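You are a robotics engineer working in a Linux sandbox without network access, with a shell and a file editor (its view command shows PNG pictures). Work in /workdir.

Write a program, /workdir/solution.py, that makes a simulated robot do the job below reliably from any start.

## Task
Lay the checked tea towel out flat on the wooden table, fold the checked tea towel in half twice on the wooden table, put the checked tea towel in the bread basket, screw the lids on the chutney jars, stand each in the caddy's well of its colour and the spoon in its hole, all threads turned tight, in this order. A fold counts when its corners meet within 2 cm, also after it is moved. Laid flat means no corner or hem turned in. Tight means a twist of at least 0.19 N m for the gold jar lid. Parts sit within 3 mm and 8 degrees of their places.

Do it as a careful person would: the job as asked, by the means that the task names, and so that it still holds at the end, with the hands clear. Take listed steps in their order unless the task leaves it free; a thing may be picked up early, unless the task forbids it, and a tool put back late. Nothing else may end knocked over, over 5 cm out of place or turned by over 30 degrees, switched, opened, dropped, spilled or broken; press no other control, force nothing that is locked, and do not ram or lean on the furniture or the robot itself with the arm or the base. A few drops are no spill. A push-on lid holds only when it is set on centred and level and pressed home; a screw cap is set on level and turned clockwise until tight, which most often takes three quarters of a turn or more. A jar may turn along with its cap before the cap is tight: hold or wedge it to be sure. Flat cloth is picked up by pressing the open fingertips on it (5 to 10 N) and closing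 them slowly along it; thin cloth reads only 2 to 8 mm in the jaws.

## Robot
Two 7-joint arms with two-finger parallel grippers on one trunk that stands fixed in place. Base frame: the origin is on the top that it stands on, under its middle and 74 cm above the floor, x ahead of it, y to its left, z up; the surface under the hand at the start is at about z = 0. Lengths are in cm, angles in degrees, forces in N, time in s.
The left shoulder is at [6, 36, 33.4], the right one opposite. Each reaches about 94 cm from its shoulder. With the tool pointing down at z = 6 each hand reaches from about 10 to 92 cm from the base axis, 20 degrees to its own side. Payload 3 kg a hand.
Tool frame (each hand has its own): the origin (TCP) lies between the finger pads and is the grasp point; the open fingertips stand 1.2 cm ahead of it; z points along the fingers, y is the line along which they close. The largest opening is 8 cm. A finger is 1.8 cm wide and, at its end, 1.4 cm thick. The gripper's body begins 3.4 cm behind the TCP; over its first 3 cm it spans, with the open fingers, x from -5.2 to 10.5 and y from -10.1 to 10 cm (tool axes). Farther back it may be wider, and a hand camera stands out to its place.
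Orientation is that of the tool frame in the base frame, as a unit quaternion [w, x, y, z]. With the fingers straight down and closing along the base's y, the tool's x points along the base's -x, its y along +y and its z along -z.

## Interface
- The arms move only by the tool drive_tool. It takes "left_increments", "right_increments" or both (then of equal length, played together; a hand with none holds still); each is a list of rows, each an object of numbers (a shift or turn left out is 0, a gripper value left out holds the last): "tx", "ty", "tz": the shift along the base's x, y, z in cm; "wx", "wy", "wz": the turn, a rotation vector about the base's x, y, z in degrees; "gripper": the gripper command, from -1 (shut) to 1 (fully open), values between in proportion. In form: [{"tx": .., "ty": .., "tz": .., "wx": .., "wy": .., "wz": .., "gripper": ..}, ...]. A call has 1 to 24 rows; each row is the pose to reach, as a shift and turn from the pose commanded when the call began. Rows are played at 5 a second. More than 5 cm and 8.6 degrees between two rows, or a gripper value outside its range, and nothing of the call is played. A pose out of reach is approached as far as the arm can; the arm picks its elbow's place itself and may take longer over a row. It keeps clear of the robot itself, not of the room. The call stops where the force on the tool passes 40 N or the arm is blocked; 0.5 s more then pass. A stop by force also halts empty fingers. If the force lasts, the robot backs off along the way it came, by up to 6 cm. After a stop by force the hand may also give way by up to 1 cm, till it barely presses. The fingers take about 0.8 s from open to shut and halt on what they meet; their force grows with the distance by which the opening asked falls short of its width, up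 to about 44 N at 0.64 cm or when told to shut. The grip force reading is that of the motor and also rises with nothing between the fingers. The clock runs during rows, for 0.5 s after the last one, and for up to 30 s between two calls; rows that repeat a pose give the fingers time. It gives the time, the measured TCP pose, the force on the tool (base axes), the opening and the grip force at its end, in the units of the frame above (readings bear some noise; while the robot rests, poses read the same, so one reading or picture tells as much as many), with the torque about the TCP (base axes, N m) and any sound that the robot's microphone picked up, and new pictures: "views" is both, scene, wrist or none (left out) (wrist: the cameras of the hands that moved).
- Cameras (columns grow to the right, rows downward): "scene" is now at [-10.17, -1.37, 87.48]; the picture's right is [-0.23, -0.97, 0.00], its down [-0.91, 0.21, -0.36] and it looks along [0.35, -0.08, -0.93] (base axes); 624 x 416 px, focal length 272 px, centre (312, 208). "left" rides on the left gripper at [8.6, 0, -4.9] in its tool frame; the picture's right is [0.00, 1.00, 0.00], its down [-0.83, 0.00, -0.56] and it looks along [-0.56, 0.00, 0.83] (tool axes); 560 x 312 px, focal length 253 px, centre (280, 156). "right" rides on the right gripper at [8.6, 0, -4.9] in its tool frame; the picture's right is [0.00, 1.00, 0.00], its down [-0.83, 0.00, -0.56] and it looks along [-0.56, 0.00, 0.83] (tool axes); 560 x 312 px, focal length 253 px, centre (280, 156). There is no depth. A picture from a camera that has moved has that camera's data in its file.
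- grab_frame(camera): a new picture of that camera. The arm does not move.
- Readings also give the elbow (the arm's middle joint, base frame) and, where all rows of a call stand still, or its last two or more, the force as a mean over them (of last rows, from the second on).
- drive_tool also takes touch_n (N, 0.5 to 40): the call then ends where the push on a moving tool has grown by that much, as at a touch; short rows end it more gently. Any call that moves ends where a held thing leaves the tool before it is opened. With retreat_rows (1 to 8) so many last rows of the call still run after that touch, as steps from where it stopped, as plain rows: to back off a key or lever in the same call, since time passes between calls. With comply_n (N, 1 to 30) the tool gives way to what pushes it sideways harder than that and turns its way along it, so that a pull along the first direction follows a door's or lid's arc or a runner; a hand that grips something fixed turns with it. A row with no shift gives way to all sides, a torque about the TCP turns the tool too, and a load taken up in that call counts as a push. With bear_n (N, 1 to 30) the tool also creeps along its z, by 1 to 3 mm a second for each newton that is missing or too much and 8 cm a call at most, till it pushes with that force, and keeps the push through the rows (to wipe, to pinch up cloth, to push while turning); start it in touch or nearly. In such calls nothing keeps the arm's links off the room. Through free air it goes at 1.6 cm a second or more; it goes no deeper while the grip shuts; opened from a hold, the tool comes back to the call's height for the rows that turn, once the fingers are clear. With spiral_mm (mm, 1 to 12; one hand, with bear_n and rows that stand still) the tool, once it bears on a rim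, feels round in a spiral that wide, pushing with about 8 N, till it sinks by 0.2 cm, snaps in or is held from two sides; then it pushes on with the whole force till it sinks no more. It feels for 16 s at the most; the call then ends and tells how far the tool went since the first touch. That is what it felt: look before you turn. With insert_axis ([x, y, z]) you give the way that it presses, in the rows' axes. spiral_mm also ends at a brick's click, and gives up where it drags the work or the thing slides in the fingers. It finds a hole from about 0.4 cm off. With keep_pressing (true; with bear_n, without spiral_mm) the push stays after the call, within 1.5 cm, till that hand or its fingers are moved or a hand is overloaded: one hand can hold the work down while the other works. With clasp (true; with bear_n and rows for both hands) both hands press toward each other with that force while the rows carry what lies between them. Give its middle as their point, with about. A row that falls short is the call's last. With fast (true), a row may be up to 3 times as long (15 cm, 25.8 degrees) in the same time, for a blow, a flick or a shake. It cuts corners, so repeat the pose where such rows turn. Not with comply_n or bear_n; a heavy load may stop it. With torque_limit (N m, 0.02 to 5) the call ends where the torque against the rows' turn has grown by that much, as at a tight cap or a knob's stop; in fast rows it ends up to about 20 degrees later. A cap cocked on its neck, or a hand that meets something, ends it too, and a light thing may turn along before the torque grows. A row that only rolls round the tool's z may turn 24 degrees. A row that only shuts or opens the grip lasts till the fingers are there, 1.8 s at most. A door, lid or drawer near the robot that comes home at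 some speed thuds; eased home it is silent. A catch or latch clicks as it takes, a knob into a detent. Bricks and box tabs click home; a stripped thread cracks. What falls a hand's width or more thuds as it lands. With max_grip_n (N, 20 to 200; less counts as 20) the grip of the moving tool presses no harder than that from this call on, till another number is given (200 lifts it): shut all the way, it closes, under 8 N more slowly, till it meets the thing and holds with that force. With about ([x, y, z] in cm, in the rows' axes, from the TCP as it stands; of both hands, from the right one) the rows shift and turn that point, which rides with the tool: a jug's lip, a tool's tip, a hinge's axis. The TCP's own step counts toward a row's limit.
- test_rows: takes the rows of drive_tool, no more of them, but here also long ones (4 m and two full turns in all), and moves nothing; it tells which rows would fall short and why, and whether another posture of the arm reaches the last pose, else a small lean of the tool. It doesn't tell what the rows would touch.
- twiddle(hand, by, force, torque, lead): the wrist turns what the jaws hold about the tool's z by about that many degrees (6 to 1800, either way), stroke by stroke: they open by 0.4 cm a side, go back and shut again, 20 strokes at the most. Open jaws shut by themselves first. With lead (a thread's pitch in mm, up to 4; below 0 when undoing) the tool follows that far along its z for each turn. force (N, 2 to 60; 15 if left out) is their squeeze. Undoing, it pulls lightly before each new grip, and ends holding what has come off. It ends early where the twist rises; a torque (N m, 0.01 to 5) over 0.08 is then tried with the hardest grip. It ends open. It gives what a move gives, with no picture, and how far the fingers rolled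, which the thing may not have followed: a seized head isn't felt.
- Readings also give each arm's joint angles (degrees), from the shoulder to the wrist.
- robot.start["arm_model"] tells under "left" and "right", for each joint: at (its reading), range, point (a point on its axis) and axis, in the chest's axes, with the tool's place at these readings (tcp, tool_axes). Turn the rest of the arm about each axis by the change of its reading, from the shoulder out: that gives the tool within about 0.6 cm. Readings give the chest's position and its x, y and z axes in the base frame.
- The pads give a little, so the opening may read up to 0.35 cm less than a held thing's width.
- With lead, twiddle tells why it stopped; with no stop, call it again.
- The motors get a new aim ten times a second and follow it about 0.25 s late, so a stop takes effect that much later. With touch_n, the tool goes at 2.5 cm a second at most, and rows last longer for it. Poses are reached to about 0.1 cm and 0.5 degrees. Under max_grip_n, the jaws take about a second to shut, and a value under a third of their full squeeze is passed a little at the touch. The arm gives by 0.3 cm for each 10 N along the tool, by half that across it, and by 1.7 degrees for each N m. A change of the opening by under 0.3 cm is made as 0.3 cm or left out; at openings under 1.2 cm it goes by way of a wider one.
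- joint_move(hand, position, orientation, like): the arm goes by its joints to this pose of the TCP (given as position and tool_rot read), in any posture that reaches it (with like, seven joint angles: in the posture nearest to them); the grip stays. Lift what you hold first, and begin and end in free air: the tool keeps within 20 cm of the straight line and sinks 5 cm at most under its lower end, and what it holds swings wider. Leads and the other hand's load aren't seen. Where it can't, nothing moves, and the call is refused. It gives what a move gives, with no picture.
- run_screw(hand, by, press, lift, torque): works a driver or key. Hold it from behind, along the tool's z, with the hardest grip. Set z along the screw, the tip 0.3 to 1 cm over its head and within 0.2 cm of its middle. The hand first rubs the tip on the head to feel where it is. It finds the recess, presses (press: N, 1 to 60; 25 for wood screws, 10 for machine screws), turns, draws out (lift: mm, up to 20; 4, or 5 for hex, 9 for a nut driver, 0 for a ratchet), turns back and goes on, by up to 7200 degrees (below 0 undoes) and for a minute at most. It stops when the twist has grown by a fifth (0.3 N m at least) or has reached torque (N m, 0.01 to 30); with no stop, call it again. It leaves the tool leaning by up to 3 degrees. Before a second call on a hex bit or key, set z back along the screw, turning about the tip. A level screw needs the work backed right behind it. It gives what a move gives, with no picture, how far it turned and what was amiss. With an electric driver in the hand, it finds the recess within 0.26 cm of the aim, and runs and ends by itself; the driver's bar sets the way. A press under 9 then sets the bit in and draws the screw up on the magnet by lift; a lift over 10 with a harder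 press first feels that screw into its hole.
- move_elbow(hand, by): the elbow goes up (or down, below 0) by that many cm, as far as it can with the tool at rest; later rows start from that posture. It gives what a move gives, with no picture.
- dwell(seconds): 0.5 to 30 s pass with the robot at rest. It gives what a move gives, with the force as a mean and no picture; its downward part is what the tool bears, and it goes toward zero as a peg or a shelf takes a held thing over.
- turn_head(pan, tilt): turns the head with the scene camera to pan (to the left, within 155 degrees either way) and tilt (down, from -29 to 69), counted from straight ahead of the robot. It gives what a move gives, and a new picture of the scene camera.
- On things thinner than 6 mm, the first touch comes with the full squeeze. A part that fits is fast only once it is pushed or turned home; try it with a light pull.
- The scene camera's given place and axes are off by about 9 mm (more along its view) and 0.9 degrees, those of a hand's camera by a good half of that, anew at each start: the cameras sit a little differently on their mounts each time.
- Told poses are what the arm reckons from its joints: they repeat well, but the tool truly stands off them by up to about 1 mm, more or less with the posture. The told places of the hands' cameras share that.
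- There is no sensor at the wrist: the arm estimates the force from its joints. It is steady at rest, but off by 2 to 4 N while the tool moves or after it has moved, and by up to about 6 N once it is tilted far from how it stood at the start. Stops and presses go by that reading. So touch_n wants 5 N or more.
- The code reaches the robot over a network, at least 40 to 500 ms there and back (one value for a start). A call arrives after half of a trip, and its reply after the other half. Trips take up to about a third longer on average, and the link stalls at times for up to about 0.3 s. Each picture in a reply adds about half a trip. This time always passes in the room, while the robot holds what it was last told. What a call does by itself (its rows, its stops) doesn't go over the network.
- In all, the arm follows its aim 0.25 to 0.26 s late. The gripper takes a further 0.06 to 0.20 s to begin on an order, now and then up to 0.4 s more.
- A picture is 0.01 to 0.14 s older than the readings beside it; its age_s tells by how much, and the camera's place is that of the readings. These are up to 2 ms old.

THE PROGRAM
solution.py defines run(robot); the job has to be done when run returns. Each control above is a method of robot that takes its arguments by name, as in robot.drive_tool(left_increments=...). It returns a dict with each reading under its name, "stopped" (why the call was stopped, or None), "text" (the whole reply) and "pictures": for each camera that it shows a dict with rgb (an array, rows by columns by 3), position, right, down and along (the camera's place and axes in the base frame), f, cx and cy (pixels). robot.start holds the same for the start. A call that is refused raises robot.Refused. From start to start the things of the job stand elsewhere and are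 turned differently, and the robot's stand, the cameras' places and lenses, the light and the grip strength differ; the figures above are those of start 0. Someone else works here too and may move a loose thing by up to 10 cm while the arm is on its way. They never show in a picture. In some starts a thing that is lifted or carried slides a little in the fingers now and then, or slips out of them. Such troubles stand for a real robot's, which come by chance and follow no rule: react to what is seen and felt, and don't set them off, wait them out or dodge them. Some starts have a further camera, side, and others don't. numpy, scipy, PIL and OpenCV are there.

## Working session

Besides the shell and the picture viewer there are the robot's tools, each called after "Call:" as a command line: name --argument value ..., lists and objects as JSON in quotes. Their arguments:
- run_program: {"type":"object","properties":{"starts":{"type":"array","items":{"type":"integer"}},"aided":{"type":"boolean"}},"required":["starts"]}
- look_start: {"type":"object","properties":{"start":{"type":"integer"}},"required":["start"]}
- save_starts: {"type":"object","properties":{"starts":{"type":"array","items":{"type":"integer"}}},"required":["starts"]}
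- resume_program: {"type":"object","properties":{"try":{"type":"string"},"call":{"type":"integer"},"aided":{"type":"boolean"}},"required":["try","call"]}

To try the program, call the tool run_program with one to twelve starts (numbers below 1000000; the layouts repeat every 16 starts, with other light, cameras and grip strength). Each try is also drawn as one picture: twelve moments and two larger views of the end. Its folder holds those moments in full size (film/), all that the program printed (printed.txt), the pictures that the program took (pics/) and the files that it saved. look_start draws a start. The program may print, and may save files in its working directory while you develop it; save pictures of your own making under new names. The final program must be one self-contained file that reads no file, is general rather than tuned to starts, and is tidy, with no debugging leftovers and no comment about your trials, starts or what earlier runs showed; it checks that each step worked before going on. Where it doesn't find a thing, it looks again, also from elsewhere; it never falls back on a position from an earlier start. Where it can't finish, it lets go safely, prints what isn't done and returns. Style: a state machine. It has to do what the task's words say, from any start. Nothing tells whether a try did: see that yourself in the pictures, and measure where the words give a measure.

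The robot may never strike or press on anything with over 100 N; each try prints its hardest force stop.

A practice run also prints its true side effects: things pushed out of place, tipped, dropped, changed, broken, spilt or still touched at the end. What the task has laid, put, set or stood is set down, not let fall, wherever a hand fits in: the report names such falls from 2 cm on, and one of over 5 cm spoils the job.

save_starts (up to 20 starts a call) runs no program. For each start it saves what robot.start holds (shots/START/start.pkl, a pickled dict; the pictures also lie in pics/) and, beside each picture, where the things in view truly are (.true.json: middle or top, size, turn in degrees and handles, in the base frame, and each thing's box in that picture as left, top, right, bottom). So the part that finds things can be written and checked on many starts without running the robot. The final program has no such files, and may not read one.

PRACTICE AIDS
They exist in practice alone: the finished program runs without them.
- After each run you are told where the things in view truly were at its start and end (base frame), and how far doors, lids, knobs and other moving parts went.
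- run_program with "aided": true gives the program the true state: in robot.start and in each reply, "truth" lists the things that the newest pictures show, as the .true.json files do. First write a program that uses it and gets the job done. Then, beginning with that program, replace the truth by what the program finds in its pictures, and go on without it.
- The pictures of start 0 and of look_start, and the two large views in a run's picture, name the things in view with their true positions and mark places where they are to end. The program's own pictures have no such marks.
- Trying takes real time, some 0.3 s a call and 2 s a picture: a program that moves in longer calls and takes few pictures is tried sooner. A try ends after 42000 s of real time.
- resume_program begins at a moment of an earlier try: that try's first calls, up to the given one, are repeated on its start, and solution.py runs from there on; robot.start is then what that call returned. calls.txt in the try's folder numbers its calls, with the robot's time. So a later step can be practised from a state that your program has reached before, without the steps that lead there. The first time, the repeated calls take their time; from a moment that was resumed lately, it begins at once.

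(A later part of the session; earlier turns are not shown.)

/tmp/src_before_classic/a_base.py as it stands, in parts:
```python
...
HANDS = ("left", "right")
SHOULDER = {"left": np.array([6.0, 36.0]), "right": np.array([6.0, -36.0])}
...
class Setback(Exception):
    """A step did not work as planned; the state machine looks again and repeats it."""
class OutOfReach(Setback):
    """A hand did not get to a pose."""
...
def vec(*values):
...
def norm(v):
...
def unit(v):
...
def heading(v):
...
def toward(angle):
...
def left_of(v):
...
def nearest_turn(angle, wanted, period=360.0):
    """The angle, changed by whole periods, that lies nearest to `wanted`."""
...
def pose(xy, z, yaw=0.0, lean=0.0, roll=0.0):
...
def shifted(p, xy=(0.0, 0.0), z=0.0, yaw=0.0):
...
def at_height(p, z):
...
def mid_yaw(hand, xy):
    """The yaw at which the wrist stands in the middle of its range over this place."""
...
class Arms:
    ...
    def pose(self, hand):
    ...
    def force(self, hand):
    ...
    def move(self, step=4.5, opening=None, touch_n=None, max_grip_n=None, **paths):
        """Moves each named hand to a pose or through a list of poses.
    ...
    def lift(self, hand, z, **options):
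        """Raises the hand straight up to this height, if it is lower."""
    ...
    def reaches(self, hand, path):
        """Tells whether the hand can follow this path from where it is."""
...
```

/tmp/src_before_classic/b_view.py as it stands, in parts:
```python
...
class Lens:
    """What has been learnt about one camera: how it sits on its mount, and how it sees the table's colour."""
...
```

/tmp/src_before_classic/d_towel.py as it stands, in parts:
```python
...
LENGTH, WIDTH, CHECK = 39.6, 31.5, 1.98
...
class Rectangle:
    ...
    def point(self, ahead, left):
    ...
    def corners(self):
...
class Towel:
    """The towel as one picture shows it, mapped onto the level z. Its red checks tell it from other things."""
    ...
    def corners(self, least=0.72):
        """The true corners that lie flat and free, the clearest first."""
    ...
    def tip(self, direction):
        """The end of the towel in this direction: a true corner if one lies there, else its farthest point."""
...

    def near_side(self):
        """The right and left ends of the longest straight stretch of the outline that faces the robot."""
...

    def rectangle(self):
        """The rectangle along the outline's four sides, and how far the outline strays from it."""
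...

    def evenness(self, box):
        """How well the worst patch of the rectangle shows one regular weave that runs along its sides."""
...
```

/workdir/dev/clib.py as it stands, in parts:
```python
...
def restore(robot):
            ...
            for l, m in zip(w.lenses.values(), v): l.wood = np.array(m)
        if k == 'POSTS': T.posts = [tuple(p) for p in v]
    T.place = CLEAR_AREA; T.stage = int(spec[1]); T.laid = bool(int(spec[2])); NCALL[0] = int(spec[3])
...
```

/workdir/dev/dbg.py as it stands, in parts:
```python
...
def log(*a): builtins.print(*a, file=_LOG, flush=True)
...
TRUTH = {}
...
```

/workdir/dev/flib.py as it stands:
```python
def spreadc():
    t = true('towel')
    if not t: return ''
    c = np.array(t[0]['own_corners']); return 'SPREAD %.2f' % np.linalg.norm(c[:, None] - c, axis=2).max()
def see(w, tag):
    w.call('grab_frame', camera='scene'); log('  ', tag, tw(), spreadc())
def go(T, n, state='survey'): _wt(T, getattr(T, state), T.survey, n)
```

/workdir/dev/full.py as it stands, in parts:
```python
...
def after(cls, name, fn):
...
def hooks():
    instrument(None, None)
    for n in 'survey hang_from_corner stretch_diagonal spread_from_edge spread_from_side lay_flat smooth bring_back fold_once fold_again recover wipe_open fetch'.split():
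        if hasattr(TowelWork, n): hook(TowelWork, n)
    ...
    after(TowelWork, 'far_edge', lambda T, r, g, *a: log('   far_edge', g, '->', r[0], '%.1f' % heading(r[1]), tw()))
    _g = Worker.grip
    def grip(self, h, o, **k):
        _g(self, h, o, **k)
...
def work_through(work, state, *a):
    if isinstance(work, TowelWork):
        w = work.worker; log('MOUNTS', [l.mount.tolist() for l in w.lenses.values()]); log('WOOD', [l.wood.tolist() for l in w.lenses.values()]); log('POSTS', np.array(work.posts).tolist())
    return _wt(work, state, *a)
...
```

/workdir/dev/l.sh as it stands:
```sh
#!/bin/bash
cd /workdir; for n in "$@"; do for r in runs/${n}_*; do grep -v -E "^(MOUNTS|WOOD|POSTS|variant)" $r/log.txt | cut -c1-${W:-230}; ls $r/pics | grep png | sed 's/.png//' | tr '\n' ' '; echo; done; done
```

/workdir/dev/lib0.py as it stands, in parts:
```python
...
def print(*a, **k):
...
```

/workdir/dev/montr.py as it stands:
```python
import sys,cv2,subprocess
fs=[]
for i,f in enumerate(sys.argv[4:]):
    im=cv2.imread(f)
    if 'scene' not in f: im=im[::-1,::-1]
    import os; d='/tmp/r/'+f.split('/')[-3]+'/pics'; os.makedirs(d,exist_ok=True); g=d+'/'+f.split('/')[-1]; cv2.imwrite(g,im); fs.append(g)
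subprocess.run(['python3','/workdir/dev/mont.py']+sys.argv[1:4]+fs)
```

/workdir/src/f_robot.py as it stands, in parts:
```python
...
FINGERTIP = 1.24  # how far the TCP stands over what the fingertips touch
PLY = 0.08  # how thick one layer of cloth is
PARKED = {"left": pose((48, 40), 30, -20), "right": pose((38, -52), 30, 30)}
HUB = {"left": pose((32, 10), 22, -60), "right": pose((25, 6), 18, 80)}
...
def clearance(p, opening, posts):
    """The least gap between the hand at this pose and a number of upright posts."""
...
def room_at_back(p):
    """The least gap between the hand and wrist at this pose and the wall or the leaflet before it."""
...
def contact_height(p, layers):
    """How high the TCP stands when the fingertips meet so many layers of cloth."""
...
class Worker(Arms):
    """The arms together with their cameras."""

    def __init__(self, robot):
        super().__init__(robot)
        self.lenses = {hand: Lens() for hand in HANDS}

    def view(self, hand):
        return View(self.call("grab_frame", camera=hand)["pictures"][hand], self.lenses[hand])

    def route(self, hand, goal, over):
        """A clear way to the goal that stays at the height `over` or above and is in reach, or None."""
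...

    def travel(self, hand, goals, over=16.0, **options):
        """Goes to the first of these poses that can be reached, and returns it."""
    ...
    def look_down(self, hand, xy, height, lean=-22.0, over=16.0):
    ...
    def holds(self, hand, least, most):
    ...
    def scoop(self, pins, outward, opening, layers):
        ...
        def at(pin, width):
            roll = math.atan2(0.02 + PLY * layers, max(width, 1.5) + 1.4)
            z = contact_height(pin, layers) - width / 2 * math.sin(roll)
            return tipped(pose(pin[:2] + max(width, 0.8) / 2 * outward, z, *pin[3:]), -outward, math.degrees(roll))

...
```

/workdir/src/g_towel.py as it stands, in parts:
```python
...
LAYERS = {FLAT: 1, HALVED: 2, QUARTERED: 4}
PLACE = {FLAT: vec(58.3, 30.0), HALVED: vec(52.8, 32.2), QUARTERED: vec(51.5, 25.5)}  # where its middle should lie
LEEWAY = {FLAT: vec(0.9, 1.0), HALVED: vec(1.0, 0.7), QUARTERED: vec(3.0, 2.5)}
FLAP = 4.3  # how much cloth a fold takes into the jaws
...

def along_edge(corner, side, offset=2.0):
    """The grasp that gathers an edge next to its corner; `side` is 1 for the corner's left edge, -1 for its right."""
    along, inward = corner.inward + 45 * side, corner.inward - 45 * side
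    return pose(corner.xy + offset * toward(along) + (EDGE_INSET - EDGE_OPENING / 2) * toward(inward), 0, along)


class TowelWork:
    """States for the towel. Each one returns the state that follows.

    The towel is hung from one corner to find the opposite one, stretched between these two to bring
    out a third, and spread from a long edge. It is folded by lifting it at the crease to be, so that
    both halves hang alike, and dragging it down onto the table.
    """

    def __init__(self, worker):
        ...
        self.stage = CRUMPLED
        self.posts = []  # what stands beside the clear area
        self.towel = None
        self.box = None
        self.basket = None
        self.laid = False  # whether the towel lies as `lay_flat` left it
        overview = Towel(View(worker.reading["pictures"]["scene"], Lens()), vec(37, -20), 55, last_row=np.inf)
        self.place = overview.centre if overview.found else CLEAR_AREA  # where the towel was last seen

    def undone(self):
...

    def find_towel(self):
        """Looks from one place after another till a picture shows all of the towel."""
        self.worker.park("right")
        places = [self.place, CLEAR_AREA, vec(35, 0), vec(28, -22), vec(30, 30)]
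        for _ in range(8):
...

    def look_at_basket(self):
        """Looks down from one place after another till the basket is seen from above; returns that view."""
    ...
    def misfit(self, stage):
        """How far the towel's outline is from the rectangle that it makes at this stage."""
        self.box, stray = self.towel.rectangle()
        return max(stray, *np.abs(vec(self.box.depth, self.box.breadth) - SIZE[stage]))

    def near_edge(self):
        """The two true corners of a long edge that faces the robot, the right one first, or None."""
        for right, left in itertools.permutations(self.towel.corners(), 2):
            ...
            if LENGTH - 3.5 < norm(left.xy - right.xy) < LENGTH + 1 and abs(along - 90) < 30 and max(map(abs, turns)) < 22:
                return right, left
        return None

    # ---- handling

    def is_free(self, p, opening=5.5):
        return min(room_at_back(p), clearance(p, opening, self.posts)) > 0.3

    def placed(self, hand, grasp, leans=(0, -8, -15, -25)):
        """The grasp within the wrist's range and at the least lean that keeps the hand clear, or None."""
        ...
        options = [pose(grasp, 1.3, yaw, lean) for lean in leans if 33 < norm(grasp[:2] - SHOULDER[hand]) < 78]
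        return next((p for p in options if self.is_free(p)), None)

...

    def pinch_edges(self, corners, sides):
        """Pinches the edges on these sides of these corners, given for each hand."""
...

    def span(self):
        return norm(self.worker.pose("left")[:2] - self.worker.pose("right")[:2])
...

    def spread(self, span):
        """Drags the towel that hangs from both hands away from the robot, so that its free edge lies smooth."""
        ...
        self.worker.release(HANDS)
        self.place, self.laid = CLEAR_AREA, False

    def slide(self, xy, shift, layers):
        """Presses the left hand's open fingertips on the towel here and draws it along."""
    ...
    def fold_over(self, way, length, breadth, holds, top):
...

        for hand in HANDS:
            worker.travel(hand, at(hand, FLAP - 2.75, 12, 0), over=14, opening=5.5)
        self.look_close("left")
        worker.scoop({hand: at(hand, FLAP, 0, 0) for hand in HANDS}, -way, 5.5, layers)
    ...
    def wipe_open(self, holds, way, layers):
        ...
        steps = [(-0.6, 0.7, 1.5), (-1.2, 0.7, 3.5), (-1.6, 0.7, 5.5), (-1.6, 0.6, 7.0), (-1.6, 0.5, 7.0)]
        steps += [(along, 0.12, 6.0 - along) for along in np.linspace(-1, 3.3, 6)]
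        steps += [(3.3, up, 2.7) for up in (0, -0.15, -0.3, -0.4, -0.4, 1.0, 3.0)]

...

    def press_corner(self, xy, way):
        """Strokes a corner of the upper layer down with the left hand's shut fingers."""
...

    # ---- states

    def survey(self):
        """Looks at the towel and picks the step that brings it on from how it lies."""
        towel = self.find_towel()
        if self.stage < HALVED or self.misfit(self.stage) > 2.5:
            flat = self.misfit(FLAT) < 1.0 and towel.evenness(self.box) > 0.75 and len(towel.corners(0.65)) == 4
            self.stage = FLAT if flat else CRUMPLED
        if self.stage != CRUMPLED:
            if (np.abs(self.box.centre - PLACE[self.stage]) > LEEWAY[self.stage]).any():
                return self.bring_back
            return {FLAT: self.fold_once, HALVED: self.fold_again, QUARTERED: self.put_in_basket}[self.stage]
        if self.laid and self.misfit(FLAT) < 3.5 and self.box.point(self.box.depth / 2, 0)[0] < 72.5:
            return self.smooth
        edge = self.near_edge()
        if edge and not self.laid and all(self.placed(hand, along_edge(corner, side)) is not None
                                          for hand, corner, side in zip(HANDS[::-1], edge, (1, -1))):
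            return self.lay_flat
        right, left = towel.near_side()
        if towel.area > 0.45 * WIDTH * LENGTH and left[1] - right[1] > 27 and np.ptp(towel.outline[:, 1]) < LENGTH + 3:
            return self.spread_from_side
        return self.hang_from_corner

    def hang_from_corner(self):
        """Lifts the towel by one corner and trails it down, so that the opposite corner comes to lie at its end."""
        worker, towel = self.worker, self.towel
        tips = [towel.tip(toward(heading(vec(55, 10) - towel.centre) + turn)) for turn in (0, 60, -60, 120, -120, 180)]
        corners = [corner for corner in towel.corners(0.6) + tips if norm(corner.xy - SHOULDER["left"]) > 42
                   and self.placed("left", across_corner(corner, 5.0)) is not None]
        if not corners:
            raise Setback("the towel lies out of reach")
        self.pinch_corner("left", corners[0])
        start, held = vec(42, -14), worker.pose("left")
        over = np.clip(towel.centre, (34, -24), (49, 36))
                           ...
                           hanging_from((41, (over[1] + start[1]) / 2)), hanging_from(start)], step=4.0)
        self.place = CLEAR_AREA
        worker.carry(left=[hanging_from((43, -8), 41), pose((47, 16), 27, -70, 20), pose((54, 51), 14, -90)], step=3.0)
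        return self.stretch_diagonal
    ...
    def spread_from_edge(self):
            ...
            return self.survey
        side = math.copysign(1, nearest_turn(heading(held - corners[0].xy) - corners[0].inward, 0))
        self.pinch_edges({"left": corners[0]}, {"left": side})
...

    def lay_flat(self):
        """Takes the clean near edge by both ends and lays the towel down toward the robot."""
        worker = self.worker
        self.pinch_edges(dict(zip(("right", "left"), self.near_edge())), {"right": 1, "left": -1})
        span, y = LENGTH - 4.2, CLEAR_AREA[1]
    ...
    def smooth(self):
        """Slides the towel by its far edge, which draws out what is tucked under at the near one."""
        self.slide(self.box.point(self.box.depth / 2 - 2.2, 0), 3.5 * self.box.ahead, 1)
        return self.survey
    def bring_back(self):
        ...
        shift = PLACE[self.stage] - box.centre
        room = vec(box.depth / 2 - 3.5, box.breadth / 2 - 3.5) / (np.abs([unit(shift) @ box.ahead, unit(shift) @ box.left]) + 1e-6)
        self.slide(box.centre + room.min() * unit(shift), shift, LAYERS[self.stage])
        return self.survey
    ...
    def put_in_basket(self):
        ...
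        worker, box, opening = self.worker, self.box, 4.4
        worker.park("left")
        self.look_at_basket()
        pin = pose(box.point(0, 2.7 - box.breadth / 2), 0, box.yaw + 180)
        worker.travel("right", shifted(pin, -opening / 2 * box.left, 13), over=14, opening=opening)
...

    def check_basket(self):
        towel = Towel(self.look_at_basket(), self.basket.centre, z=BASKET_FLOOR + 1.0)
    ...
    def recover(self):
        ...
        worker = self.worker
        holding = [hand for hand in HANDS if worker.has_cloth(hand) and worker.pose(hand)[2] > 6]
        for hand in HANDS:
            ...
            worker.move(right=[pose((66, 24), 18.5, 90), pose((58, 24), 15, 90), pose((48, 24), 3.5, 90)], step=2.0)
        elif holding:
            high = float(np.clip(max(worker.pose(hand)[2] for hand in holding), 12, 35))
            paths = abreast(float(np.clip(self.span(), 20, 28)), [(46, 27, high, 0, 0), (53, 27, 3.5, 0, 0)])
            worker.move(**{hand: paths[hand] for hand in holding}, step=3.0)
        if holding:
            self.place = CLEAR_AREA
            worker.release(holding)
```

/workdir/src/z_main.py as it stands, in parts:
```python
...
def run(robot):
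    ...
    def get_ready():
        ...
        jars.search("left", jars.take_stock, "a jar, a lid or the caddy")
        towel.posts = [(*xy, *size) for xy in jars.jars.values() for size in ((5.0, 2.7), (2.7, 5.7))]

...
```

```bash
cd /workdir; cp src/g_towel.py old/g_towel_hang.py; python3 - <<'E'
p='/workdir/src/g_towel.py'; s=open(p).read()
def cut(a,b,new):
    global s
    i=s.index(a); j=s.index(b,i); s=s[:i]+new+s[j:]
cut('def along_edge(','class TowelWork','''def along_edge(corner, side, offset=2.0):
    """The grasp that gathers an edge next to its corner; `side` is 1 for the corner's left edge, -1 for its right."""
    along, inward = corner.inward + 45 * side, corner.inward - 45 * side
    return pose(corner.xy + offset * toward(along) + (EDGE_INSET - EDGE_OPENING / 2) * toward(inward), 0, along)


''')
cut('    The towel is hung from one corner','    def __init__','''    The towel is hung from one corner to find the opposite one, stretched between these two to bring
    out a third, and spread from a long edge. Both hands fold it, and the right one trails it into the basket.
    """

''')
s=s.replace('''        self.posts = []  # what stands beside the clear area
''','')
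s=s.replace('''        self.laid = False  # whether the towel lies as `lay_flat` left it
''','''        self.laid = False  # whether the towel lies as `lay_flat` left it
        self.crease = -90.0  # the heading from the folded towel's middle to its last crease
        self.insets = itertools.cycle((2.7, 3.2, 2.3))  # how far inside that crease the inner finger is set
''')
cut('    def find_towel','    def look_at_basket','''    def look_over(self, xy):
        """The towel as seen over a place by the hand on that side, with the other one out of the way."""
        if xy[1] < -34:
            self.worker.park("left")
            return Towel(self.worker.look_down("right", xy, 42, -26.0, over=22.0), xy)
        self.worker.park("right")
        return self.look("left", CLEAR_AREA if norm(xy - CLEAR_AREA) < 12 else xy, 47 if xy[1] > 0 else 38)

    def find_towel(self):
        """Looks from one place after another till a picture shows all of the towel."""
        places = [self.place, CLEAR_AREA, vec(35, 0), vec(28, -22), vec(35, -55), vec(30, 30)]
        for _ in range(9):
            xy = places.pop(0)
            with contextlib.suppress(OutOfReach):
                towel = self.look_over(xy)
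                if towel.found and towel.area > 60:
                    self.towel, self.place = towel, towel.centre
                    if towel.whole or norm(towel.centre - xy) < 3:
                        return towel
                    places.insert(0, towel.centre)
            places.append(xy)
        raise Setback("the towel is not to be seen")

''')
cut('        self.box, stray =','    def near_edge','''        self.box, stray = self.towel.rectangle()
        size = vec(self.box.depth, self.box.breadth)
        return max(stray, *np.abs((np.sort(size) if stage == QUARTERED else size) - SIZE[stage]))

''')
cut('    def is_free','    def placed','')
s=s.replace('self.is_free(','self.worker.is_free(')
s=s.replace('''        press = next((p for p in presses if self.worker.is_free(p, 8.0) and self.worker.is_free(shifted(p, shift), 8.0)), None)''','''        press = next((p for p in presses if worker.is_free(p, 8.0) and worker.is_free(shifted(p, shift), 8.0)), None)''')
cut('    def pinch_edges','    def span','''    def pinch_edges(self, corners, grasp_at):
        """Pinches next to these corners, given for each hand. A hand that misses tries again, wider."""
        grasps = self.hover({hand: grasp_at(hand, corner) for hand, corner in corners.items()}, EDGE_OPENING)
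        grasps = {hand: pose(grasp_at(hand, self.confirm(hand, corners[hand])), *p[2:]) for hand, p in grasps.items()}
        for extra in (0.0, 0.5, 1.0):
            if self.worker.pinch(grasps, EDGE_OPENING + extra):
                return
            grasps = {hand: p for hand, p in grasps.items() if not self.worker.has_cloth(hand)}
        raise Setback("the towel could not be pinched")

''')
cut('    def spread(self','    def slide','')
s=s.replace('''        for hand in HANDS:
            worker.travel(hand, at(hand, FLAP - 2.75, 12, 0), over=14, opening=5.5)
''','''        if not all(worker.is_free(at(hand, FLAP - 2.75, FINGERTIP, 0)) for hand in HANDS):
            raise Setback("there is no room for the hands at the towel")
        for hand in HANDS:
            worker.travel(hand, at(hand, FLAP - 2.75, 12, 0), over=14, opening=5.5)
''')
s=s.replace('steps += [(along, 0.12, 6.0 - along)','steps += [(along, 0.25, 6.0 - along)').replace('for up in (0, -0.15, -0.3, -0.4, -0.4, 1.0, 3.0)]','for up in (0.1, -0.05, -0.2, -0.28, -0.28, 1.0, 3.0)]')
cut('    def press_corner','    # ---- states','''    def press_corner(self, end, way, side):
        """Strokes down the corner that lies so far left of the middle of the edge just laid, with shut fingers."""
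        worker = self.worker
        press = pose(end - way + (side - math.copysign(1.0, side)) * left_of(way), 0, heading(way) - 90)
        press[2] = contact_height(press, LAYERS[self.stage])
        worker.park("right")
        worker.travel("left", shifted(press, -2.6 * way, 3), over=10, opening=0)
        worker.move(left=[shifted(press, -2.4 * way, 0.7), shifted(press, z=0.25)], step=1.0)
        worker.move(left=[shifted(press, z=-0.2), shifted(press, z=0.4)], step=0.3)
        worker.lift("left", 8)

''')
cut('    def survey','    def hang_from_corner','''    def survey(self):
        """Looks at the towel and picks the step that brings it on from how it lies."""
        towel = self.find_towel()
        if self.stage < HALVED or self.misfit(self.stage) > 2.2:
            self.stage = FLAT if self.misfit(FLAT) < 1.0 and towel.evenness(self.box) > 0.78 else CRUMPLED
        if self.stage == QUARTERED:
            return self.put_in_basket
        if self.stage != CRUMPLED:
            if (np.abs(self.box.centre - PLACE[self.stage]) > LEEWAY[self.stage]).any():
                return self.bring_back
            return self.fold_once if self.stage == FLAT else self.fold_again
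        if self.laid and self.misfit(FLAT) < 3.5 and self.box.point(self.box.depth / 2, 0)[0] < 72.5:
            return self.smooth
        edge = self.near_edge()
        if edge and not self.laid and all(self.placed(hand, near_grasp(hand, edge[hand])) is not None for hand in HANDS):
            return self.lay_flat
        return self.hang_from_corner

    def fetch(self):
        """Draws a towel that the left hand cannot reach toward the middle of the table."""
        worker = self.worker
        worker.park("left")
        self.pinch_corner("right", self.free_corner("right"))
        held = worker.pose("right")
        worker.carry(right=[at_height(held, 14), pose((39, max(held[1], -30)), 16, 0), pose((41, 2), 4, 45)])
        worker.release(["right"])
        self.place = vec(38, -12)
        return self.survey

''')
s=s.replace('''    # ---- handling
''','''    def free_corner(self, hand):
        """A corner of the towel, or else one of its tips, that this hand can pinch; or None."""
        towel = self.towel
        tips = [towel.tip(toward(heading(vec(55, 10) - towel.centre) + turn)) for turn in (0, 60, -60, 120, -120, 180)]
        return next((corner for corner in towel.corners(0.6) + tips if norm(corner.xy - SHOULDER[hand]) > 42
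                     and self.placed(hand, across_corner(corner, 5.0)) is not None), None)

    # ---- handling
''')
s=s.replace('''        worker.park("left")
        self.pinch_corner("right", self.free_corner("right"))
''','''        corner = self.free_corner("right")
        if corner is None:
            raise Setback("the towel lies out of reach")
        worker.park("left")
        self.pinch_corner("right", corner)
''')
cut('        tips = [towel.tip(toward(heading(vec(55, 10) - towel.centre) + turn)) for turn in (0, 60, -60, 120, -120, 180)]\n        corners = [corner','        start, held','''        corner = self.free_corner("left")
        if corner is None:
            return self.fetch
        worker.park("right")
        self.pinch_corner("left", corner)
''')
s=s.replace('''"""The two true corners of a long edge that faces the robot, the right one first, or None."""''','''"""The true corners of a long edge that faces the robot, one for each hand, or None."""''').replace("                return right, left\n",'                return {"left": left, "right": right}\n')
s=s.replace('''class TowelWork''','''def near_grasp(hand, corner):
    """The grasp at this hand's end of an edge that faces the robot."""
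    return along_edge(corner, 1 if hand == "right" else -1)


class TowelWork''')
cut('        side = math.copysign(1, nearest_turn(heading(held','    def lay_flat','''        short_side = -math.copysign(1, nearest_turn(heading(held - corners[0].xy) - corners[0].inward, 0))
        self.pinch_edges({"left": corners[0]}, lambda _, corner: shifted(along_edge(corner, short_side, 1.3), yaw=180))

        def crosswise(span, stations):
            paths = abreast(span, stations)
            return dict(paths, left=[pose(p, p[2], 0, p[5], -25) for p in paths["left"]])

        worker.carry(left=[at_height(worker.pose("left"), 8)], right=[pose((44, 10), 10, 90)])
        worker.carry(**crosswise(29, [(48, 25, 22, 0, 0), (44, 25, 35, 0, 0)]))
        paths = crosswise(self.tauten(32), [(40, 27.5, 35, 0, 0), (40, 27.5, 29, 0, 0), (57, 27.5, 22, 30, 15)])
        paths["left"] += [pose((60, 44), 19, 0, 25, -25), pose((65, 44), 12, 10, 15, -15), pose((66, 44), 3.5, 10, 15)]
        paths["right"] += [pose((59, 15), 19, 80, -5, -25), pose((63, 19), 12, 50, 15), pose((64, 20), 3.5, 50, 15)]
        worker.carry(**paths)
        worker.release(HANDS)
        return self.survey

''')
s=s.replace('''        self.place = CLEAR_AREA
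        worker.carry(left=[hanging_from((43''','''        self.place, self.laid = CLEAR_AREA, False
        worker.carry(left=[hanging_from((43''')
s=s.replace('''self.pinch_edges(dict(zip(("right", "left"), self.near_edge())), {"right": 1, "left": -1})''','self.pinch_edges(self.near_edge(), near_grasp)')
cut('        self.worker.park("right")\n        self.press_corner(end - 1.0','    def check_basket','''        for side in (LENGTH / 2, -LENGTH / 2):
            self.press_corner(end, way, side)
        return self.survey

    def fold_again(self):
        """Lays the strip's right end on its left one. The hands lean apart to keep the wrists clear of each other."""
        self.worker.move(left=[pose((58, 36), 30, -90), pose((58, 34), 20, self.box.yaw - 180, 22)])
        end, way = self.fold_over(self.box.left, LENGTH, self.box.depth, {"left": (-6.4, 22, 22), "right": (6.2, 14, 14)}, 26.5)
        self.crease = heading(-way)
        self.press_corner(end, way, -self.box.depth / 2)
        return self.survey

    def put_in_basket(self):
        """Takes the towel by its last crease and trails it along the table and over the rim, so that it stays flat."""
        worker, box, opening = self.worker, self.box, 4.4
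        worker.park("left")
        self.look_at_basket()
        self.crease = nearest_turn(box.yaw + 90 * (box.breadth > box.depth), self.crease, 180)
        forward = toward(self.crease)
        pin = pose(box.centre + (max(box.depth, box.breadth) / 2 - next(self.insets)) * forward, 0, self.crease + 90)
        pin = self.placed("right", pin)
        if pin is None:
            raise Setback("there is no room for the hand at the towel")
        worker.travel("right", at_height(shifted(pin, opening / 2 * forward), 13), over=14, opening=opening)
        self.look_close("right")
        worker.scoop({"right": pin}, forward, opening, 4)
        worker.check_cloth("right")
        lane = [pose((44, 11), 5.5, -35, 0, 15), pose((40.5, 4), 6.5, -15, 0, 15), pose((39.5, -8), 6, 0, 0, 15),
                pose((40, -34), 6, 0, 0, 15), pose((40.3, -40), 9, 0, 0, 15), pose((41, -54), 9.5, 5, 0, 15)]
        for p in lane:
            if p[1] < pin[1] - 3:
                worker.carry(right=p, step=2.5)
                self.place, self.crease = p[:2] - 8 * toward(p[3] - 90), p[3] - 90
        path = self.way_into_basket()
        worker.carry(right=path[:-1], step=2.0)
        self.place, self.crease = self.basket.centre, self.basket.yaw - 180
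        worker.move(right=path[-1], step=1.0, opening=0, touch_n=10)
        worker.release(["right"], 4.0, 20.0)
        return self.check_basket

    def way_into_basket(self):
        """A path that swings wide, so that the towel comes in line with the basket before it is drawn in."""
        basket = self.basket
        turn = pose((max(44, basket.point(21, 0)[0]), basket.point(23, -7)[1]), 9.5, -15, 0, 15)
        stations = [(17, -6, 9, -70, 0), (8, -2.5, 8, -90, 0.5), (0, -1.3, 6.5, -90, 1), (-5.5, -0.8, 5.5, -90, 1),
                    (-8, -0.5, 3.5, -90, 1)]
        for lean in (15, 22, 30):
            path = [turn] + [pose(basket.point(ahead, left), z, basket.yaw + yaw, -share * lean, 15 * (1 - share))
                             for ahead, left, z, yaw, share in stations]
            if self.worker.reaches("right", path):
                return path
        raise OutOfReach("the basket is out of reach")

''')
cut('        holding = [hand for hand in HANDS if worker.has_cloth','        if holding:\n            self.place','''        holding = [hand for hand in HANDS if worker.has_cloth(hand) and worker.pose(hand)[2] > 10]
        for hand in HANDS:
            if hand not in holding:
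                worker.release([hand])
                worker.park(hand)
''')
s=s[:s.index('        if holding:\n            self.place')]+'''        if holding:
            high = float(np.clip(max(worker.pose(hand)[2] for hand in holding), 12, 35))
            paths = abreast(float(np.clip(self.span(), 20, 28)), [(46, 27, high, 0, 0), (53, 27, 3.5, 0, 0)])
            worker.move(**{hand: paths[hand] for hand in holding}, step=3.0)
            self.place = CLEAR_AREA
            worker.release(holding)
'''
s=s.replace(', QUARTERED: vec(51.5, 25.5)}','}').replace(', QUARTERED: vec(3.0, 2.5)}','}')
open(p,'w').write(s)

p='/workdir/src/d_towel.py'; s=open(p).read()
cut('    def near_side','    def rectangle','')
open(p,'w').write(s)

p='/workdir/src/f_robot.py'; s=open(p).read()
s=s.replace('''        self.lenses = {hand: Lens() for hand in HANDS}
''','''        self.lenses = {hand: Lens() for hand in HANDS}
        self.posts = []  # what stands on the table and is to be kept clear of
''')
s=s.replace('''    def route(self''','''    def is_free(self, p, opening=5.5):
        return min(room_at_back(p), clearance(p, opening, self.posts)) > 0.3

    def route(self''')
open(p,'w').write(s)
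p='/workdir/src/z_main.py'; s=open(p).read()
s=s.replace('towel.posts','worker.posts'); open(p,'w').write(s)
E
sed -i 's/T.posts = /w.posts = /' dev/clib.py; sed -i 's/np.array(work.posts)/np.array(w.posts)/' dev/full.py
grep -n "posts" src/h_jars.py | head; cat > /tmp/chk.py <<'E'
exec(open('/workdir/dev/env.py').read())
for jy in (16.7,18,21,23.8):
  posts=[(31.3,jy,*s) for s in((5.0,2.7),(2.7,5.7))]
  for yaw in(-3,0,3):
    out=[]
    for c,way,L,holds in((PLACE[FLAT]-LEEWAY[FLAT]*(1,-1),toward(yaw),WIDTH,{"left": (LENGTH / 2 - 1.3, 0, 0), "right": (2.3 - LENGTH / 2, 8, -15)}),(PLACE[HALVED]-LEEWAY[HALVED]*(1,-1),toward(90+yaw),LENGTH,{"left": (-6.4, 22, 22), "right": (6.2, 14, 14)})):
      for h,(side,l0,l1) in holds.items():
        for along,z,l in ((1.55,1.24,l0),(L-4.3,2.4,l1)):
          xy=c-L/2*way+along*way+side*left_of(way); p=pose(xy,z,nearest_turn(heading(-side*left_of(way)),mid_yaw(h,xy)),l)
          out.append('%.1f/%.1f'%(clearance(p,5.5,posts),room_at_back(p)))
    print(jy,yaw,*out)
E
python3 /tmp/chk.py
```

```text
129:    def posts(self, but):
130:        """What stands on the table, as upright posts, leaving out the thing at `but`."""
131:        posts = [(*xy, LID_RADIUS, 6.3) for xy in self.jars.values()] + [(*xy, LID_RADIUS, z) for xy, z in self.lids]
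132:        posts = [post for post in posts if norm(post[:2] - but) > 1.5]
134:            posts.append((*self.holder, 1.2, HOLDER_TOP))
136:            posts += [(*(self.caddy.centre + d * self.caddy.along), 4.4, CADDY_TOP) for d in (-4, 0, 4)]
137:        return posts
166:            pose(self.holder, SPOON_GRIP_HEIGHT, yaw, SPOON_LEAN), 3, self.posts(self.holder))))
196:        worker, posts, z = self.worker, self.posts(lid), top + 0.1
199:        grasps.sort(key=lambda g: abs(g[3] - 110) / 300 + g[4] / 100 - min(0.8, clearance(g, LID_OPENING, posts)))
16.7 -3 20.6/23.8 35.8/-1.9 -0.6/6.2 21.6/-0.1 17.8/0.8 28.2/3.6 -0.7/5.4 18.9/27.7
16.7 0 19.4/24.9 35.3/-0.8 -0.6/5.9 22.4/-0.8 18.7/1.5 28.1/4.4 -0.1/4.2 18.2/28.6
16.7 3 18.2/25.7 34.8/0.1 0.4/4.8 23.1/-1.8 19.5/1.7 28.1/5.3 0.5/2.8 17.5/29.3
18 -3 20.6/23.8 34.9/-1.9 -0.6/6.2 21.6/-0.1 17.8/0.8 27.4/3.6 -0.9/5.4 17.7/27.7
18 0 19.4/24.9 34.4/-0.8 -0.2/5.9 22.4/-0.8 18.7/1.5 27.3/4.4 0.2/4.2 17.0/28.6
18 3 18.2/25.7 33.8/0.1 1.3/4.8 23.0/-1.8 19.5/1.7 27.2/5.3 0.5/2.8 16.4/29.3
21 -3 20.6/23.8 32.8/-1.9 0.9/6.2 21.8/-0.1 18.2/0.8 25.6/3.6 0.5/5.4 15.0/27.7
21 0 19.4/24.9 32.3/-0.8 2.4/5.9 22.4/-0.8 19.1/1.5 25.5/4.4 0.5/4.2 14.3/28.6
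21 3 18.2/25.7 31.7/0.1 2.4/4.8 23.0/-1.8 19.9/1.7 25.4/5.3 1.3/2.8 13.6/29.3
23.8 -3 18.6/23.8 31.0/-1.9 2.4/6.2 22.1/-0.1 18.9/0.8 24.1/3.6 1.4/5.4 12.5/27.7
23.8 0 17.6/24.9 30.4/-0.8 2.8/5.9 22.7/-0.8 19.7/1.5 24.0/4.4 2.6/4.2 11.9/28.6
23.8 3 16.2/25.7 29.8/0.1 4.2/4.8 23.3/-1.8 20.5/1.7 23.9/5.3 3.8/2.8 11.2/29.3
```

```bash
cd /workdir; python3 - <<'E'
p='/workdir/src/g_towel.py'; s=open(p).read()
s=s.replace('PLACE = {FLAT: vec(58.3, 30.0), HALVED: vec(52.8, 32.2)}','PLACE = {FLAT: vec(59.3, 29.8), HALVED: vec(53.9, 32.6)}').replace('LEEWAY = {FLAT: vec(0.9, 1.0), HALVED: vec(1.0, 0.7)}','LEEWAY = {FLAT: vec(0.8, 0.9), HALVED: vec(0.7, 0.6)}')
s=s.replace('3.5 * self.box.ahead, 1)','4.3 * self.box.ahead, 1)').replace('self.box.point(self.box.depth / 2, 0)[0] < 72.5','self.box.point(self.box.depth / 2, 0)[0] < 72')
open(p,'w').write(s)
E
sed -i 's/PLACE\[FLAT\]-LEEWAY\[FLAT\]\*(1,-1)/PLACE[FLAT]-LEEWAY[FLAT]*(1,sg)/; s/LEEWAY\[HALVED\]\*(1,-1)/LEEWAY[HALVED]*(1,sg)/; s/for yaw in(-3,0,3):/for yaw,sg in itertools.product((-2,2),(-1,1)):/; s/(16.7,18,21,23.8)/(16.7,18.5)/' /tmp/chk.py; python3 /tmp/chk.py
python3 - <<'E'
p='/workdir/dev/full.py'; s=open(p).read()
s=s.replace("wipe_open fetch'","fetch'")
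s=s.replace("    _g = Worker.grip\n","""    after(TowelWork, 'wipe_open', lambda T, r, *a: see(T.worker, 'wiped') if TRUTH else 0)
    after(Worker, 'press_down', lambda w, r, t, o: log('   press', *['%s F%.1f dz%.2f r%.2f' % (h[0], w.force(h)[2], w.pose(h)[2] - t[h][2], w.pose(h)[5] - t[h][5]) for h in t]))
    _g = Worker.grip
""")
open(p,'w').write(s)
E
dev/build.sh dev/clib.py dev/flib.py src/z_main.py dev/full.py dev/r5.py
echo '090_start3 1 1 137 go(T,13)' > dev/resume.txt; echo 0 > dev/variant.txt
```

```text
16.7 -2 21.1/23.0 36.2/-2.6 -0.4/5.8 22.9/-1.4 19.5/1.3 29.4/2.5 0.5/3.8 19.5/26.6
16.7 -2 20.5/23.0 34.9/-2.6 0.2/4.0 23.0/-1.4 19.5/0.1 28.7/2.5 0.5/3.8 18.4/26.6
16.7 2 19.6/24.3 35.5/-1.3 1.0/4.3 23.9/-2.5 20.6/1.9 29.4/3.6 0.5/2.0 18.6/27.7
16.7 2 19.0/24.3 34.2/-1.3 2.1/3.6 23.9/-2.5 20.6/0.7 28.6/3.6 0.5/2.0 17.5/27.7
18.5 -2 21.1/23.0 34.9/-2.6 0.2/5.8 23.0/-1.4 19.5/1.3 28.3/2.5 0.5/3.8 17.9/26.6
18.5 -2 20.5/23.0 33.7/-2.6 1.5/4.0 23.1/-1.4 19.7/0.1 27.6/2.5 0.5/3.8 16.8/26.6
18.5 2 19.6/24.3 34.2/-1.3 2.1/4.3 23.9/-2.5 20.7/1.9 28.2/3.6 0.5/2.0 17.0/27.7
18.5 2 19.0/24.3 33.0/-1.3 2.4/3.6 23.9/-2.5 20.8/0.7 27.5/3.6 0.7/2.0 15.9/27.7
```

Call:
resume_program --try "099_start3" --call 137 --aided true

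```text
start 3: the program ran to its end; ended at 455 s after 120 calls; force stops 0; side effects: none; picture: runs/108_start3/film.png
truly, at the start (base frame, cm): checked tea towel middle [22.6, -24.2, 1.8], its own corners [[19.6, -16.6, 0.1], [14.1, -22.2, 2.0], [29.0, -35.4, 0.3], [36.9, -20.6, 0.1]], 31% lying open; wooden table top [36.9, -26.2, 0.0], turned -90.0 degrees; wooden caddy middle [20.5, 2.7, 1.2], turned -87.0 degrees; cilantro chutney jar middle [31.0, 18.0, 3.0], turned -86.0 degrees; tomato chutney jar middle [23.2, 17.5, 3.0], turned -86.0 degrees; chutney spoon middle [19.5, 14.1, 6.3], turned -86.0 degrees; gold jar lid middle [15.4, 17.0, 1.1], turned -86.0 degrees; gold jar lid middle [7.7, 16.5, 1.1], turned -86.0 degrees; leaflet middle [65.6, -25.3, 13.3], turned -88.0 degrees; bread basket middle [21.6, -57.3, 2.0], turned -91.0 degrees
truly, at the end (base frame, cm): checked tea towel middle [54.7, 31.8, 0.3], its own corners [[62.5, 12.7, 0.5], [62.9, 13.4, 0.8], [60.4, 52.1, 0.1], [61.8, 51.1, 1.2]], 49% lying open; wooden table top [36.9, -26.2, 0.0], turned -90.0 degrees; wooden caddy middle [20.5, 2.7, 1.2], turned -87.0 degrees; cilantro chutney jar middle [31.0, 18.0, 3.0], turned -86.0 degrees; tomato chutney jar middle [23.2, 17.5, 3.0], turned -86.0 degrees; chutney spoon middle [19.5, 14.1, 6.3], turned -86.0 degrees; gold jar lid middle [15.4, 17.0, 1.1], turned -86.0 degrees; gold jar lid middle [7.7, 16.5, 1.1], turned -86.0 degrees; bread basket middle [21.6, -57.3, 2.0], turned -91.0 degrees; leaflet middle [65.6, -25.3, 13.3], turned -88.0 degrees
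fold_again: the right hand cannot reach [48.9, 13.9, 12.0, 2.1, 14.0, 0.0]
fold_again: the pinch did not take all layers
fold_again: the pinch did not take all layers
```

```bash
cd /workdir; dev/l.sh 108
```

```text
['090_start3', '1', '1', '137', 'go(T,13)']
survey  243.7 call 137
   look l True [57.97 29.96] 31.9x39.6 y-0.1 s0.54 e0.91 (73.5,50.1|0.89) (73.5,10.1|0.89) (42.2,49.7|0.88) (42.2,9.9|0.86) 
         open 1.00 top 0.9 [[42.4,10.5,0.1],[73.5,10.1,0.1],[73.5,49.8,0.1],[42.5,49.3,0.1]] 
bring_back  246.9 call 140
survey  254.8 call 145
   look l True [59.27 30.04] 31.9x39.5 y-0.4 s0.50 e0.90 (74.9,50.1|0.89) (74.6,10.1|0.89) (43.6,49.9|0.88) (43.3,10.2|0.87) 
         open 0.99 top 0.9 [[43.5,10.7,0.1],[74.6,10.0,0.1],[74.9,49.7,0.1],[43.9,49.5,0.1]] 
fold_once  257.5 call 148
   press l F7.5 dz0.02 r0.47 r F7.3 dz-0.07 r-0.30
   scoop l [47.95 48.62] w0.25 r [47.71 12.62] w0.25
   far_edge [60.77 30.03] -> [63.15 29.47] -0.6 open 0.60 top 19.5 [[45.3,10.4,18.1],[62.8,9.8,0.1],[63.0,49.1,0.1],[45.6,49.4,17.2]]
   wiped open 0.50 top 2.0 [[61.9,9.4,2.0],[63.5,9.2,0.1],[62.0,48.8,0.1],[63.2,47.7,1.6]] SPREAD 39.63
survey  313.3 call 178
   look l True [55.47 28.71] 16.0x40.2 y0.2 s0.53 e0.91 (47.8,8.5|0.88) (63.8,9.1|0.88) (63.8,48.5|0.75) (47.7,49.1|0.75) 
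         open 0.50 top 1.7 [[63.4,9.3,1.1],[63.5,9.3,0.1],[62.0,48.8,0.1],[63.4,47.7,1.3]] 
bring_back  317.6 call 181
survey  327.9 call 186
   look l True [54.38 32.39] 16.0x40.5 y2.1 s0.62 e0.90 (63.4,12.9|0.88) (47.4,11.8|0.87) (46.0,52.8|0.75) (61.9,52.9|0.69) 
         open 0.51 top 1.7 [[63.0,13.1,1.2],[63.2,13.1,0.1],[60.3,52.6,-0.6],[61.8,51.7,1.2]] 
fold_again  331.5 call 189
SETBACK the right hand cannot reach [48.9, 13.9, 12.0, 2.1, 14.0, 0.0]
recover  341.6 call 197
survey  353.2 call 204
   look l True [54.37 32.4 ] 16.0x40.5 y2.2 s0.69 e0.91 (63.5,12.9|0.87) (47.5,11.6|0.87) (62.0,52.7|0.77) (46.0,52.9|0.69) 
         open 0.51 top 1.7 [[63.0,13.1,1.2],[63.2,13.1,0.1],[60.3,52.6,-0.6],[61.8,51.7,1.2]] 
fold_again  355.5 call 207
   press l F4.3 dz-0.02 r-0.33 r F4.7 dz-0.02 r-0.05
   scoop l [61.37 17.16] w0.62 r [48.78 16.66] w0.28
SETBACK the pinch did not take all layers
recover  385.3 call 220
survey  402.0 call 229
   look l True [54.36 32.29] 16.1x39.8 y2.1 s1.33 e0.89 (63.0,12.3|0.90) (45.9,52.1|0.77) (61.9,52.5|0.62) (48.1,12.1|0.62) 
         open 0.50 top 2.5 [[62.7,12.7,0.5],[62.8,12.8,0.1],[60.3,52.2,0.0],[61.7,51.2,1.3]] 
fold_again  404.3 call 232
   press l F6.8 dz-0.01 r-0.07 r F6.8 dz-0.03 r-0.11
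   scoop l [61.33 17.04] w0.36 r [48.74 16.58] w0.28
SETBACK the pinch did not take all layers
recover  433.7 call 245
survey  452.4 call 254
   look l True [54.42 32.04] 16.0x39.9 y1.9 s1.16 e0.91 (63.3,12.5|0.79) (46.0,51.9|0.77) (62.2,52.0|0.70) 
         open 0.49 top 1.7 [[62.5,12.7,0.5],[62.9,13.4,0.8],[60.4,52.1,0.1],[61.8,51.1,1.2]] 
end call 257
170_left 178_left 184_left 190_left 191_right 193_left 194_right 198_scene 214_left 223_left 242_left 250_left 255_left 256_right 269_left 277_left 282_left 283_right 296_left 
```

```bash
cd /workdir
python3 - <<'E'
p='/workdir/src/f_robot.py'; s=open(p).read()
s=s.replace('''PARKED =''','''SCOOP_DROP = {1: 0.14, 2: 0.28, 4: 0.36}  # how much lower the outer finger goes beside so many layers
PARKED =''',1)
s=s.replace('''roll = math.atan2(0.02 + PLY * layers, max(width, 1.5) + 1.4)
            z = contact_height(pin, layers) - width / 2 * math.sin(roll)''','''roll = math.atan2(SCOOP_DROP[layers], max(width, 1.5) + 1.4)
            z = contact_height(pin, 0) - 0.04 + SCOOP_DROP[layers] - width / 2 * math.sin(roll)''')
open(p,'w').write(s)
p='/workdir/src/g_towel.py'; s=open(p).read()
s=s.replace('HALVED: vec(53.9, 32.6)}','HALVED: vec(53.9, 32.4)}').replace('HALVED: vec(0.7, 0.6)}','HALVED: vec(0.7, 0.5)}')
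s=s.replace('''        room = vec(box.depth / 2 - 3.5, box.breadth / 2 - 3.5) / (np.abs([unit(shift) @ box.ahead, unit(shift) @ box.left]) + 1e-6)
''','''        shares = np.abs([unit(shift) @ box.ahead, unit(shift) @ box.left])
        room = (vec(box.depth, box.breadth) / 2 - np.maximum(3.5, 1.5 + 5.4 * shares[::-1])) / (shares + 1e-6)
''')
s=s.replace('''        for hand in HANDS:
            worker.travel(hand, at(hand, FLAP - 2.75, 12, 0), over=14, opening=5.5)
''','''        for hand, z in zip(HANDS, (13, 8)):
            worker.travel(hand, at(hand, FLAP - 2.75, z, 0), over=z + 2, opening=5.5)
''')
open(p,'w').write(s)
E
cat > dev/f6.py <<'E'
def slow(T):
    w = T.worker; _pg, _c = Worker.play_grips, Worker.carry
    def pg(self, paths, widths):
        if len(widths) < 15: return _pg(self, paths, widths)
        for a, b in ((0, 5), (5, 8), (8, 11), (11, 16), (16, 18)):
            _pg(self, {h: p[a:b + 1] for h, p in paths.items()}, widths[a:b]); see(self, 'wipe%d' % b); self.view('left')
    def carry(self, step=3.0, **paths):
        for i in range(len(paths['left'])):
            _c(self, step, **{h: [p[i]] for h, p in paths.items()}); see(self, 'at %s' % self.pose('left')[:3])
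        self.view('left')
    Worker.play_grips, Worker.carry = pg, carry
    T.find_towel(); T.misfit(FLAT); T.fold_once(); T.find_towel()
E
dev/build.sh dev/clib.py dev/flib.py dev/f6.py src/z_main.py dev/full.py dev/r5.py
echo '090_start3 1 1 148 slow(T)' > dev/resume.txt; echo 0 > dev/variant.txt
```

```text
(no output)
```

Call:
resume_program --try "108_start3" --call 148 --aided true

```text
start 3: the program ran to its end; ended at 341 s after 68 calls; force stops 0; side effects: none; picture: runs/109_start3/film.png
truly, at the start (base frame, cm): checked tea towel middle [22.6, -24.2, 1.8], its own corners [[19.6, -16.6, 0.1], [14.1, -22.2, 2.0], [29.0, -35.4, 0.3], [36.9, -20.6, 0.1]], 31% lying open; wooden table top [36.9, -26.2, 0.0], turned -90.0 degrees; wooden caddy middle [20.5, 2.7, 1.2], turned -87.0 degrees; cilantro chutney jar middle [31.0, 18.0, 3.0], turned -86.0 degrees; tomato chutney jar middle [23.2, 17.5, 3.0], turned -86.0 degrees; chutney spoon middle [19.5, 14.1, 6.3], turned -86.0 degrees; gold jar lid middle [15.4, 17.0, 1.1], turned -86.0 degrees; gold jar lid middle [7.7, 16.5, 1.1], turned -86.0 degrees; leaflet middle [65.6, -25.3, 13.3], turned -88.0 degrees; bread basket middle [21.6, -57.3, 2.0], turned -91.0 degrees
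truly, at the end (base frame, cm): checked tea towel middle [56.0, 29.4, 0.2], its own corners [[63.0, 9.8, 1.2], [63.3, 9.9, 0.1], [63.4, 49.2, 0.1], [64.1, 48.3, 1.3]], 50% lying open; wooden table top [36.9, -26.2, 0.0], turned -90.0 degrees; wooden caddy middle [20.5, 2.7, 1.2], turned -87.0 degrees; cilantro chutney jar middle [31.0, 18.0, 3.0], turned -86.0 degrees; tomato chutney jar middle [23.2, 17.5, 3.0], turned -86.0 degrees; chutney spoon middle [19.5, 14.1, 6.3], turned -86.0 degrees; gold jar lid middle [15.4, 17.0, 1.1], turned -86.0 degrees; gold jar lid middle [7.7, 16.5, 1.1], turned -86.0 degrees; bread basket middle [21.6, -57.3, 2.0], turned -91.0 degrees; leaflet middle [65.6, -25.3, 13.3], turned -88.0 degrees
```

```bash
cd /workdir; dev/l.sh 109 | sed 's/SPREAD.*//'
```

```text
['090_start3', '1', '1', '148', 'slow(T)']
   look l True [59.28 30.05] 31.9x39.5 y-0.4 s0.49 e0.92 (74.6,9.9|0.89) (75.0,50.0|0.89) (43.6,49.9|0.87) (43.3,10.2|0.87) 
         open 0.99 top 0.9 [[43.5,10.7,0.1],[74.6,10.0,0.1],[74.9,49.7,0.1],[43.9,49.5,0.1]] 
fold_once  259.6 call 151
   press l F5.9 dz0.03 r0.05 r F6.6 dz0.02 r-0.10
   scoop l [47.96 48.63] w0.25 r [47.7  12.64] w0.25
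   at [47.94 48.65  7.98] open 0.92 top 8.2 [[47.5,10.5,6.8],[74.2,10.1,0.1],[74.3,49.7,0.1],[47.9,49.4,6.8]] 
   at [46.15 48.63 11.09] open 0.85 top 11.7 [[45.8,10.4,10.4],[70.8,10.1,0.1],[70.7,49.6,0.1],[46.1,49.4,9.9]] 
   at [45.74 48.67 18.49] open 0.60 top 19.5 [[45.3,10.2,18.3],[63.5,10.0,0.1],[63.4,49.3,0.1],[45.7,49.4,17.3]] 
   far_edge [60.78 30.04] -> [63.86 29.75] -0.2 open 0.60 top 19.5 [[45.3,10.2,18.3],[63.5,10.0,0.1],[63.4,49.3,0.1],[45.7,49.4,17.3]]
   at [48.73 48.27 14.62] open 0.52 top 15.7 [[48.4,10.0,14.4],[63.5,10.0,0.1],[63.2,49.3,0.1],[48.7,49.0,13.4]] 
   at [53.04 48.28 12.34] open 0.50 top 13.3 [[52.8,9.9,12.1],[63.5,10.0,0.1],[63.1,49.3,0.1],[53.0,49.0,11.1]] 
   at [57.42 48.29  6.93] open 0.49 top 8.0 [[57.1,9.8,6.8],[63.5,10.0,0.1],[63.1,49.3,0.1],[57.4,49.0,5.7]] 
   at [58.97 48.28  4.39] open 0.49 top 5.4 [[58.7,9.9,4.1],[63.5,10.0,0.1],[63.1,49.3,0.1],[59.0,49.0,3.2]] 
   at [59.59 48.26  2.33] open 0.50 top 3.4 [[59.3,9.8,2.1],[63.2,9.9,0.1],[62.5,49.4,0.1],[59.6,49.0,1.1]] 
   wipe5 open 0.50 top 2.2 [[58.7,9.4,1.2],[63.3,9.9,0.1],[62.5,49.4,0.1],[58.5,49.0,0.9]] 
   wipe8 open 0.50 top 1.9 [[60.4,9.7,0.9],[63.3,9.9,0.1],[62.5,49.4,0.1],[60.3,48.5,0.4]] 
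   wipe11 open 0.49 top 1.9 [[60.4,9.7,0.8],[63.3,9.9,0.1],[63.4,49.2,0.1],[61.6,48.5,0.4]] 
   wipe16 open 0.49 top 2.0 [[60.4,9.9,0.9],[63.3,9.9,0.1],[63.5,49.2,0.1],[61.7,48.4,0.2]] 
   wipe18 open 0.49 top 1.8 [[61.9,9.7,1.8],[63.3,9.9,0.1],[63.4,49.2,0.1],[62.9,48.4,1.8]] 
   wiped open 0.49 top 1.8 [[61.9,9.7,1.8],[63.3,9.9,0.1],[63.4,49.2,0.1],[62.9,48.4,1.8]] 
   look l True [55.67 29.56] 16.0x40.2 y-1.5 s0.64 e0.92 (63.4,9.4|0.89) (47.5,9.4|0.88) (48.8,50.4|0.86) (64.5,49.2|0.85) 
         open 0.50 top 1.6 [[63.0,9.8,1.2],[63.3,9.9,0.1],[63.4,49.2,0.1],[64.1,48.3,1.3]] 
end call 216
180_left 183_left 190_left 196_left 197_right 199_scene 201_scene 203_scene 204_left 205_left 206_right 208_scene 210_scene 212_scene 214_scene 216_scene 217_left 219_scene 220_left 222_scene 223_left 225_scene 226_left 228_scene 229_left 231_scene 232_left 234_scene 251_left 
```

```bash
cd /workdir; R=runs/109_start3/pics; python3 dev/montr.py /tmp/m.png 3 0.9 $R/196_left.png $R/217_left.png $R/220_left.png $R/223_left.png $R/226_left.png $R/232_left.png
```

```text
(no output)
```

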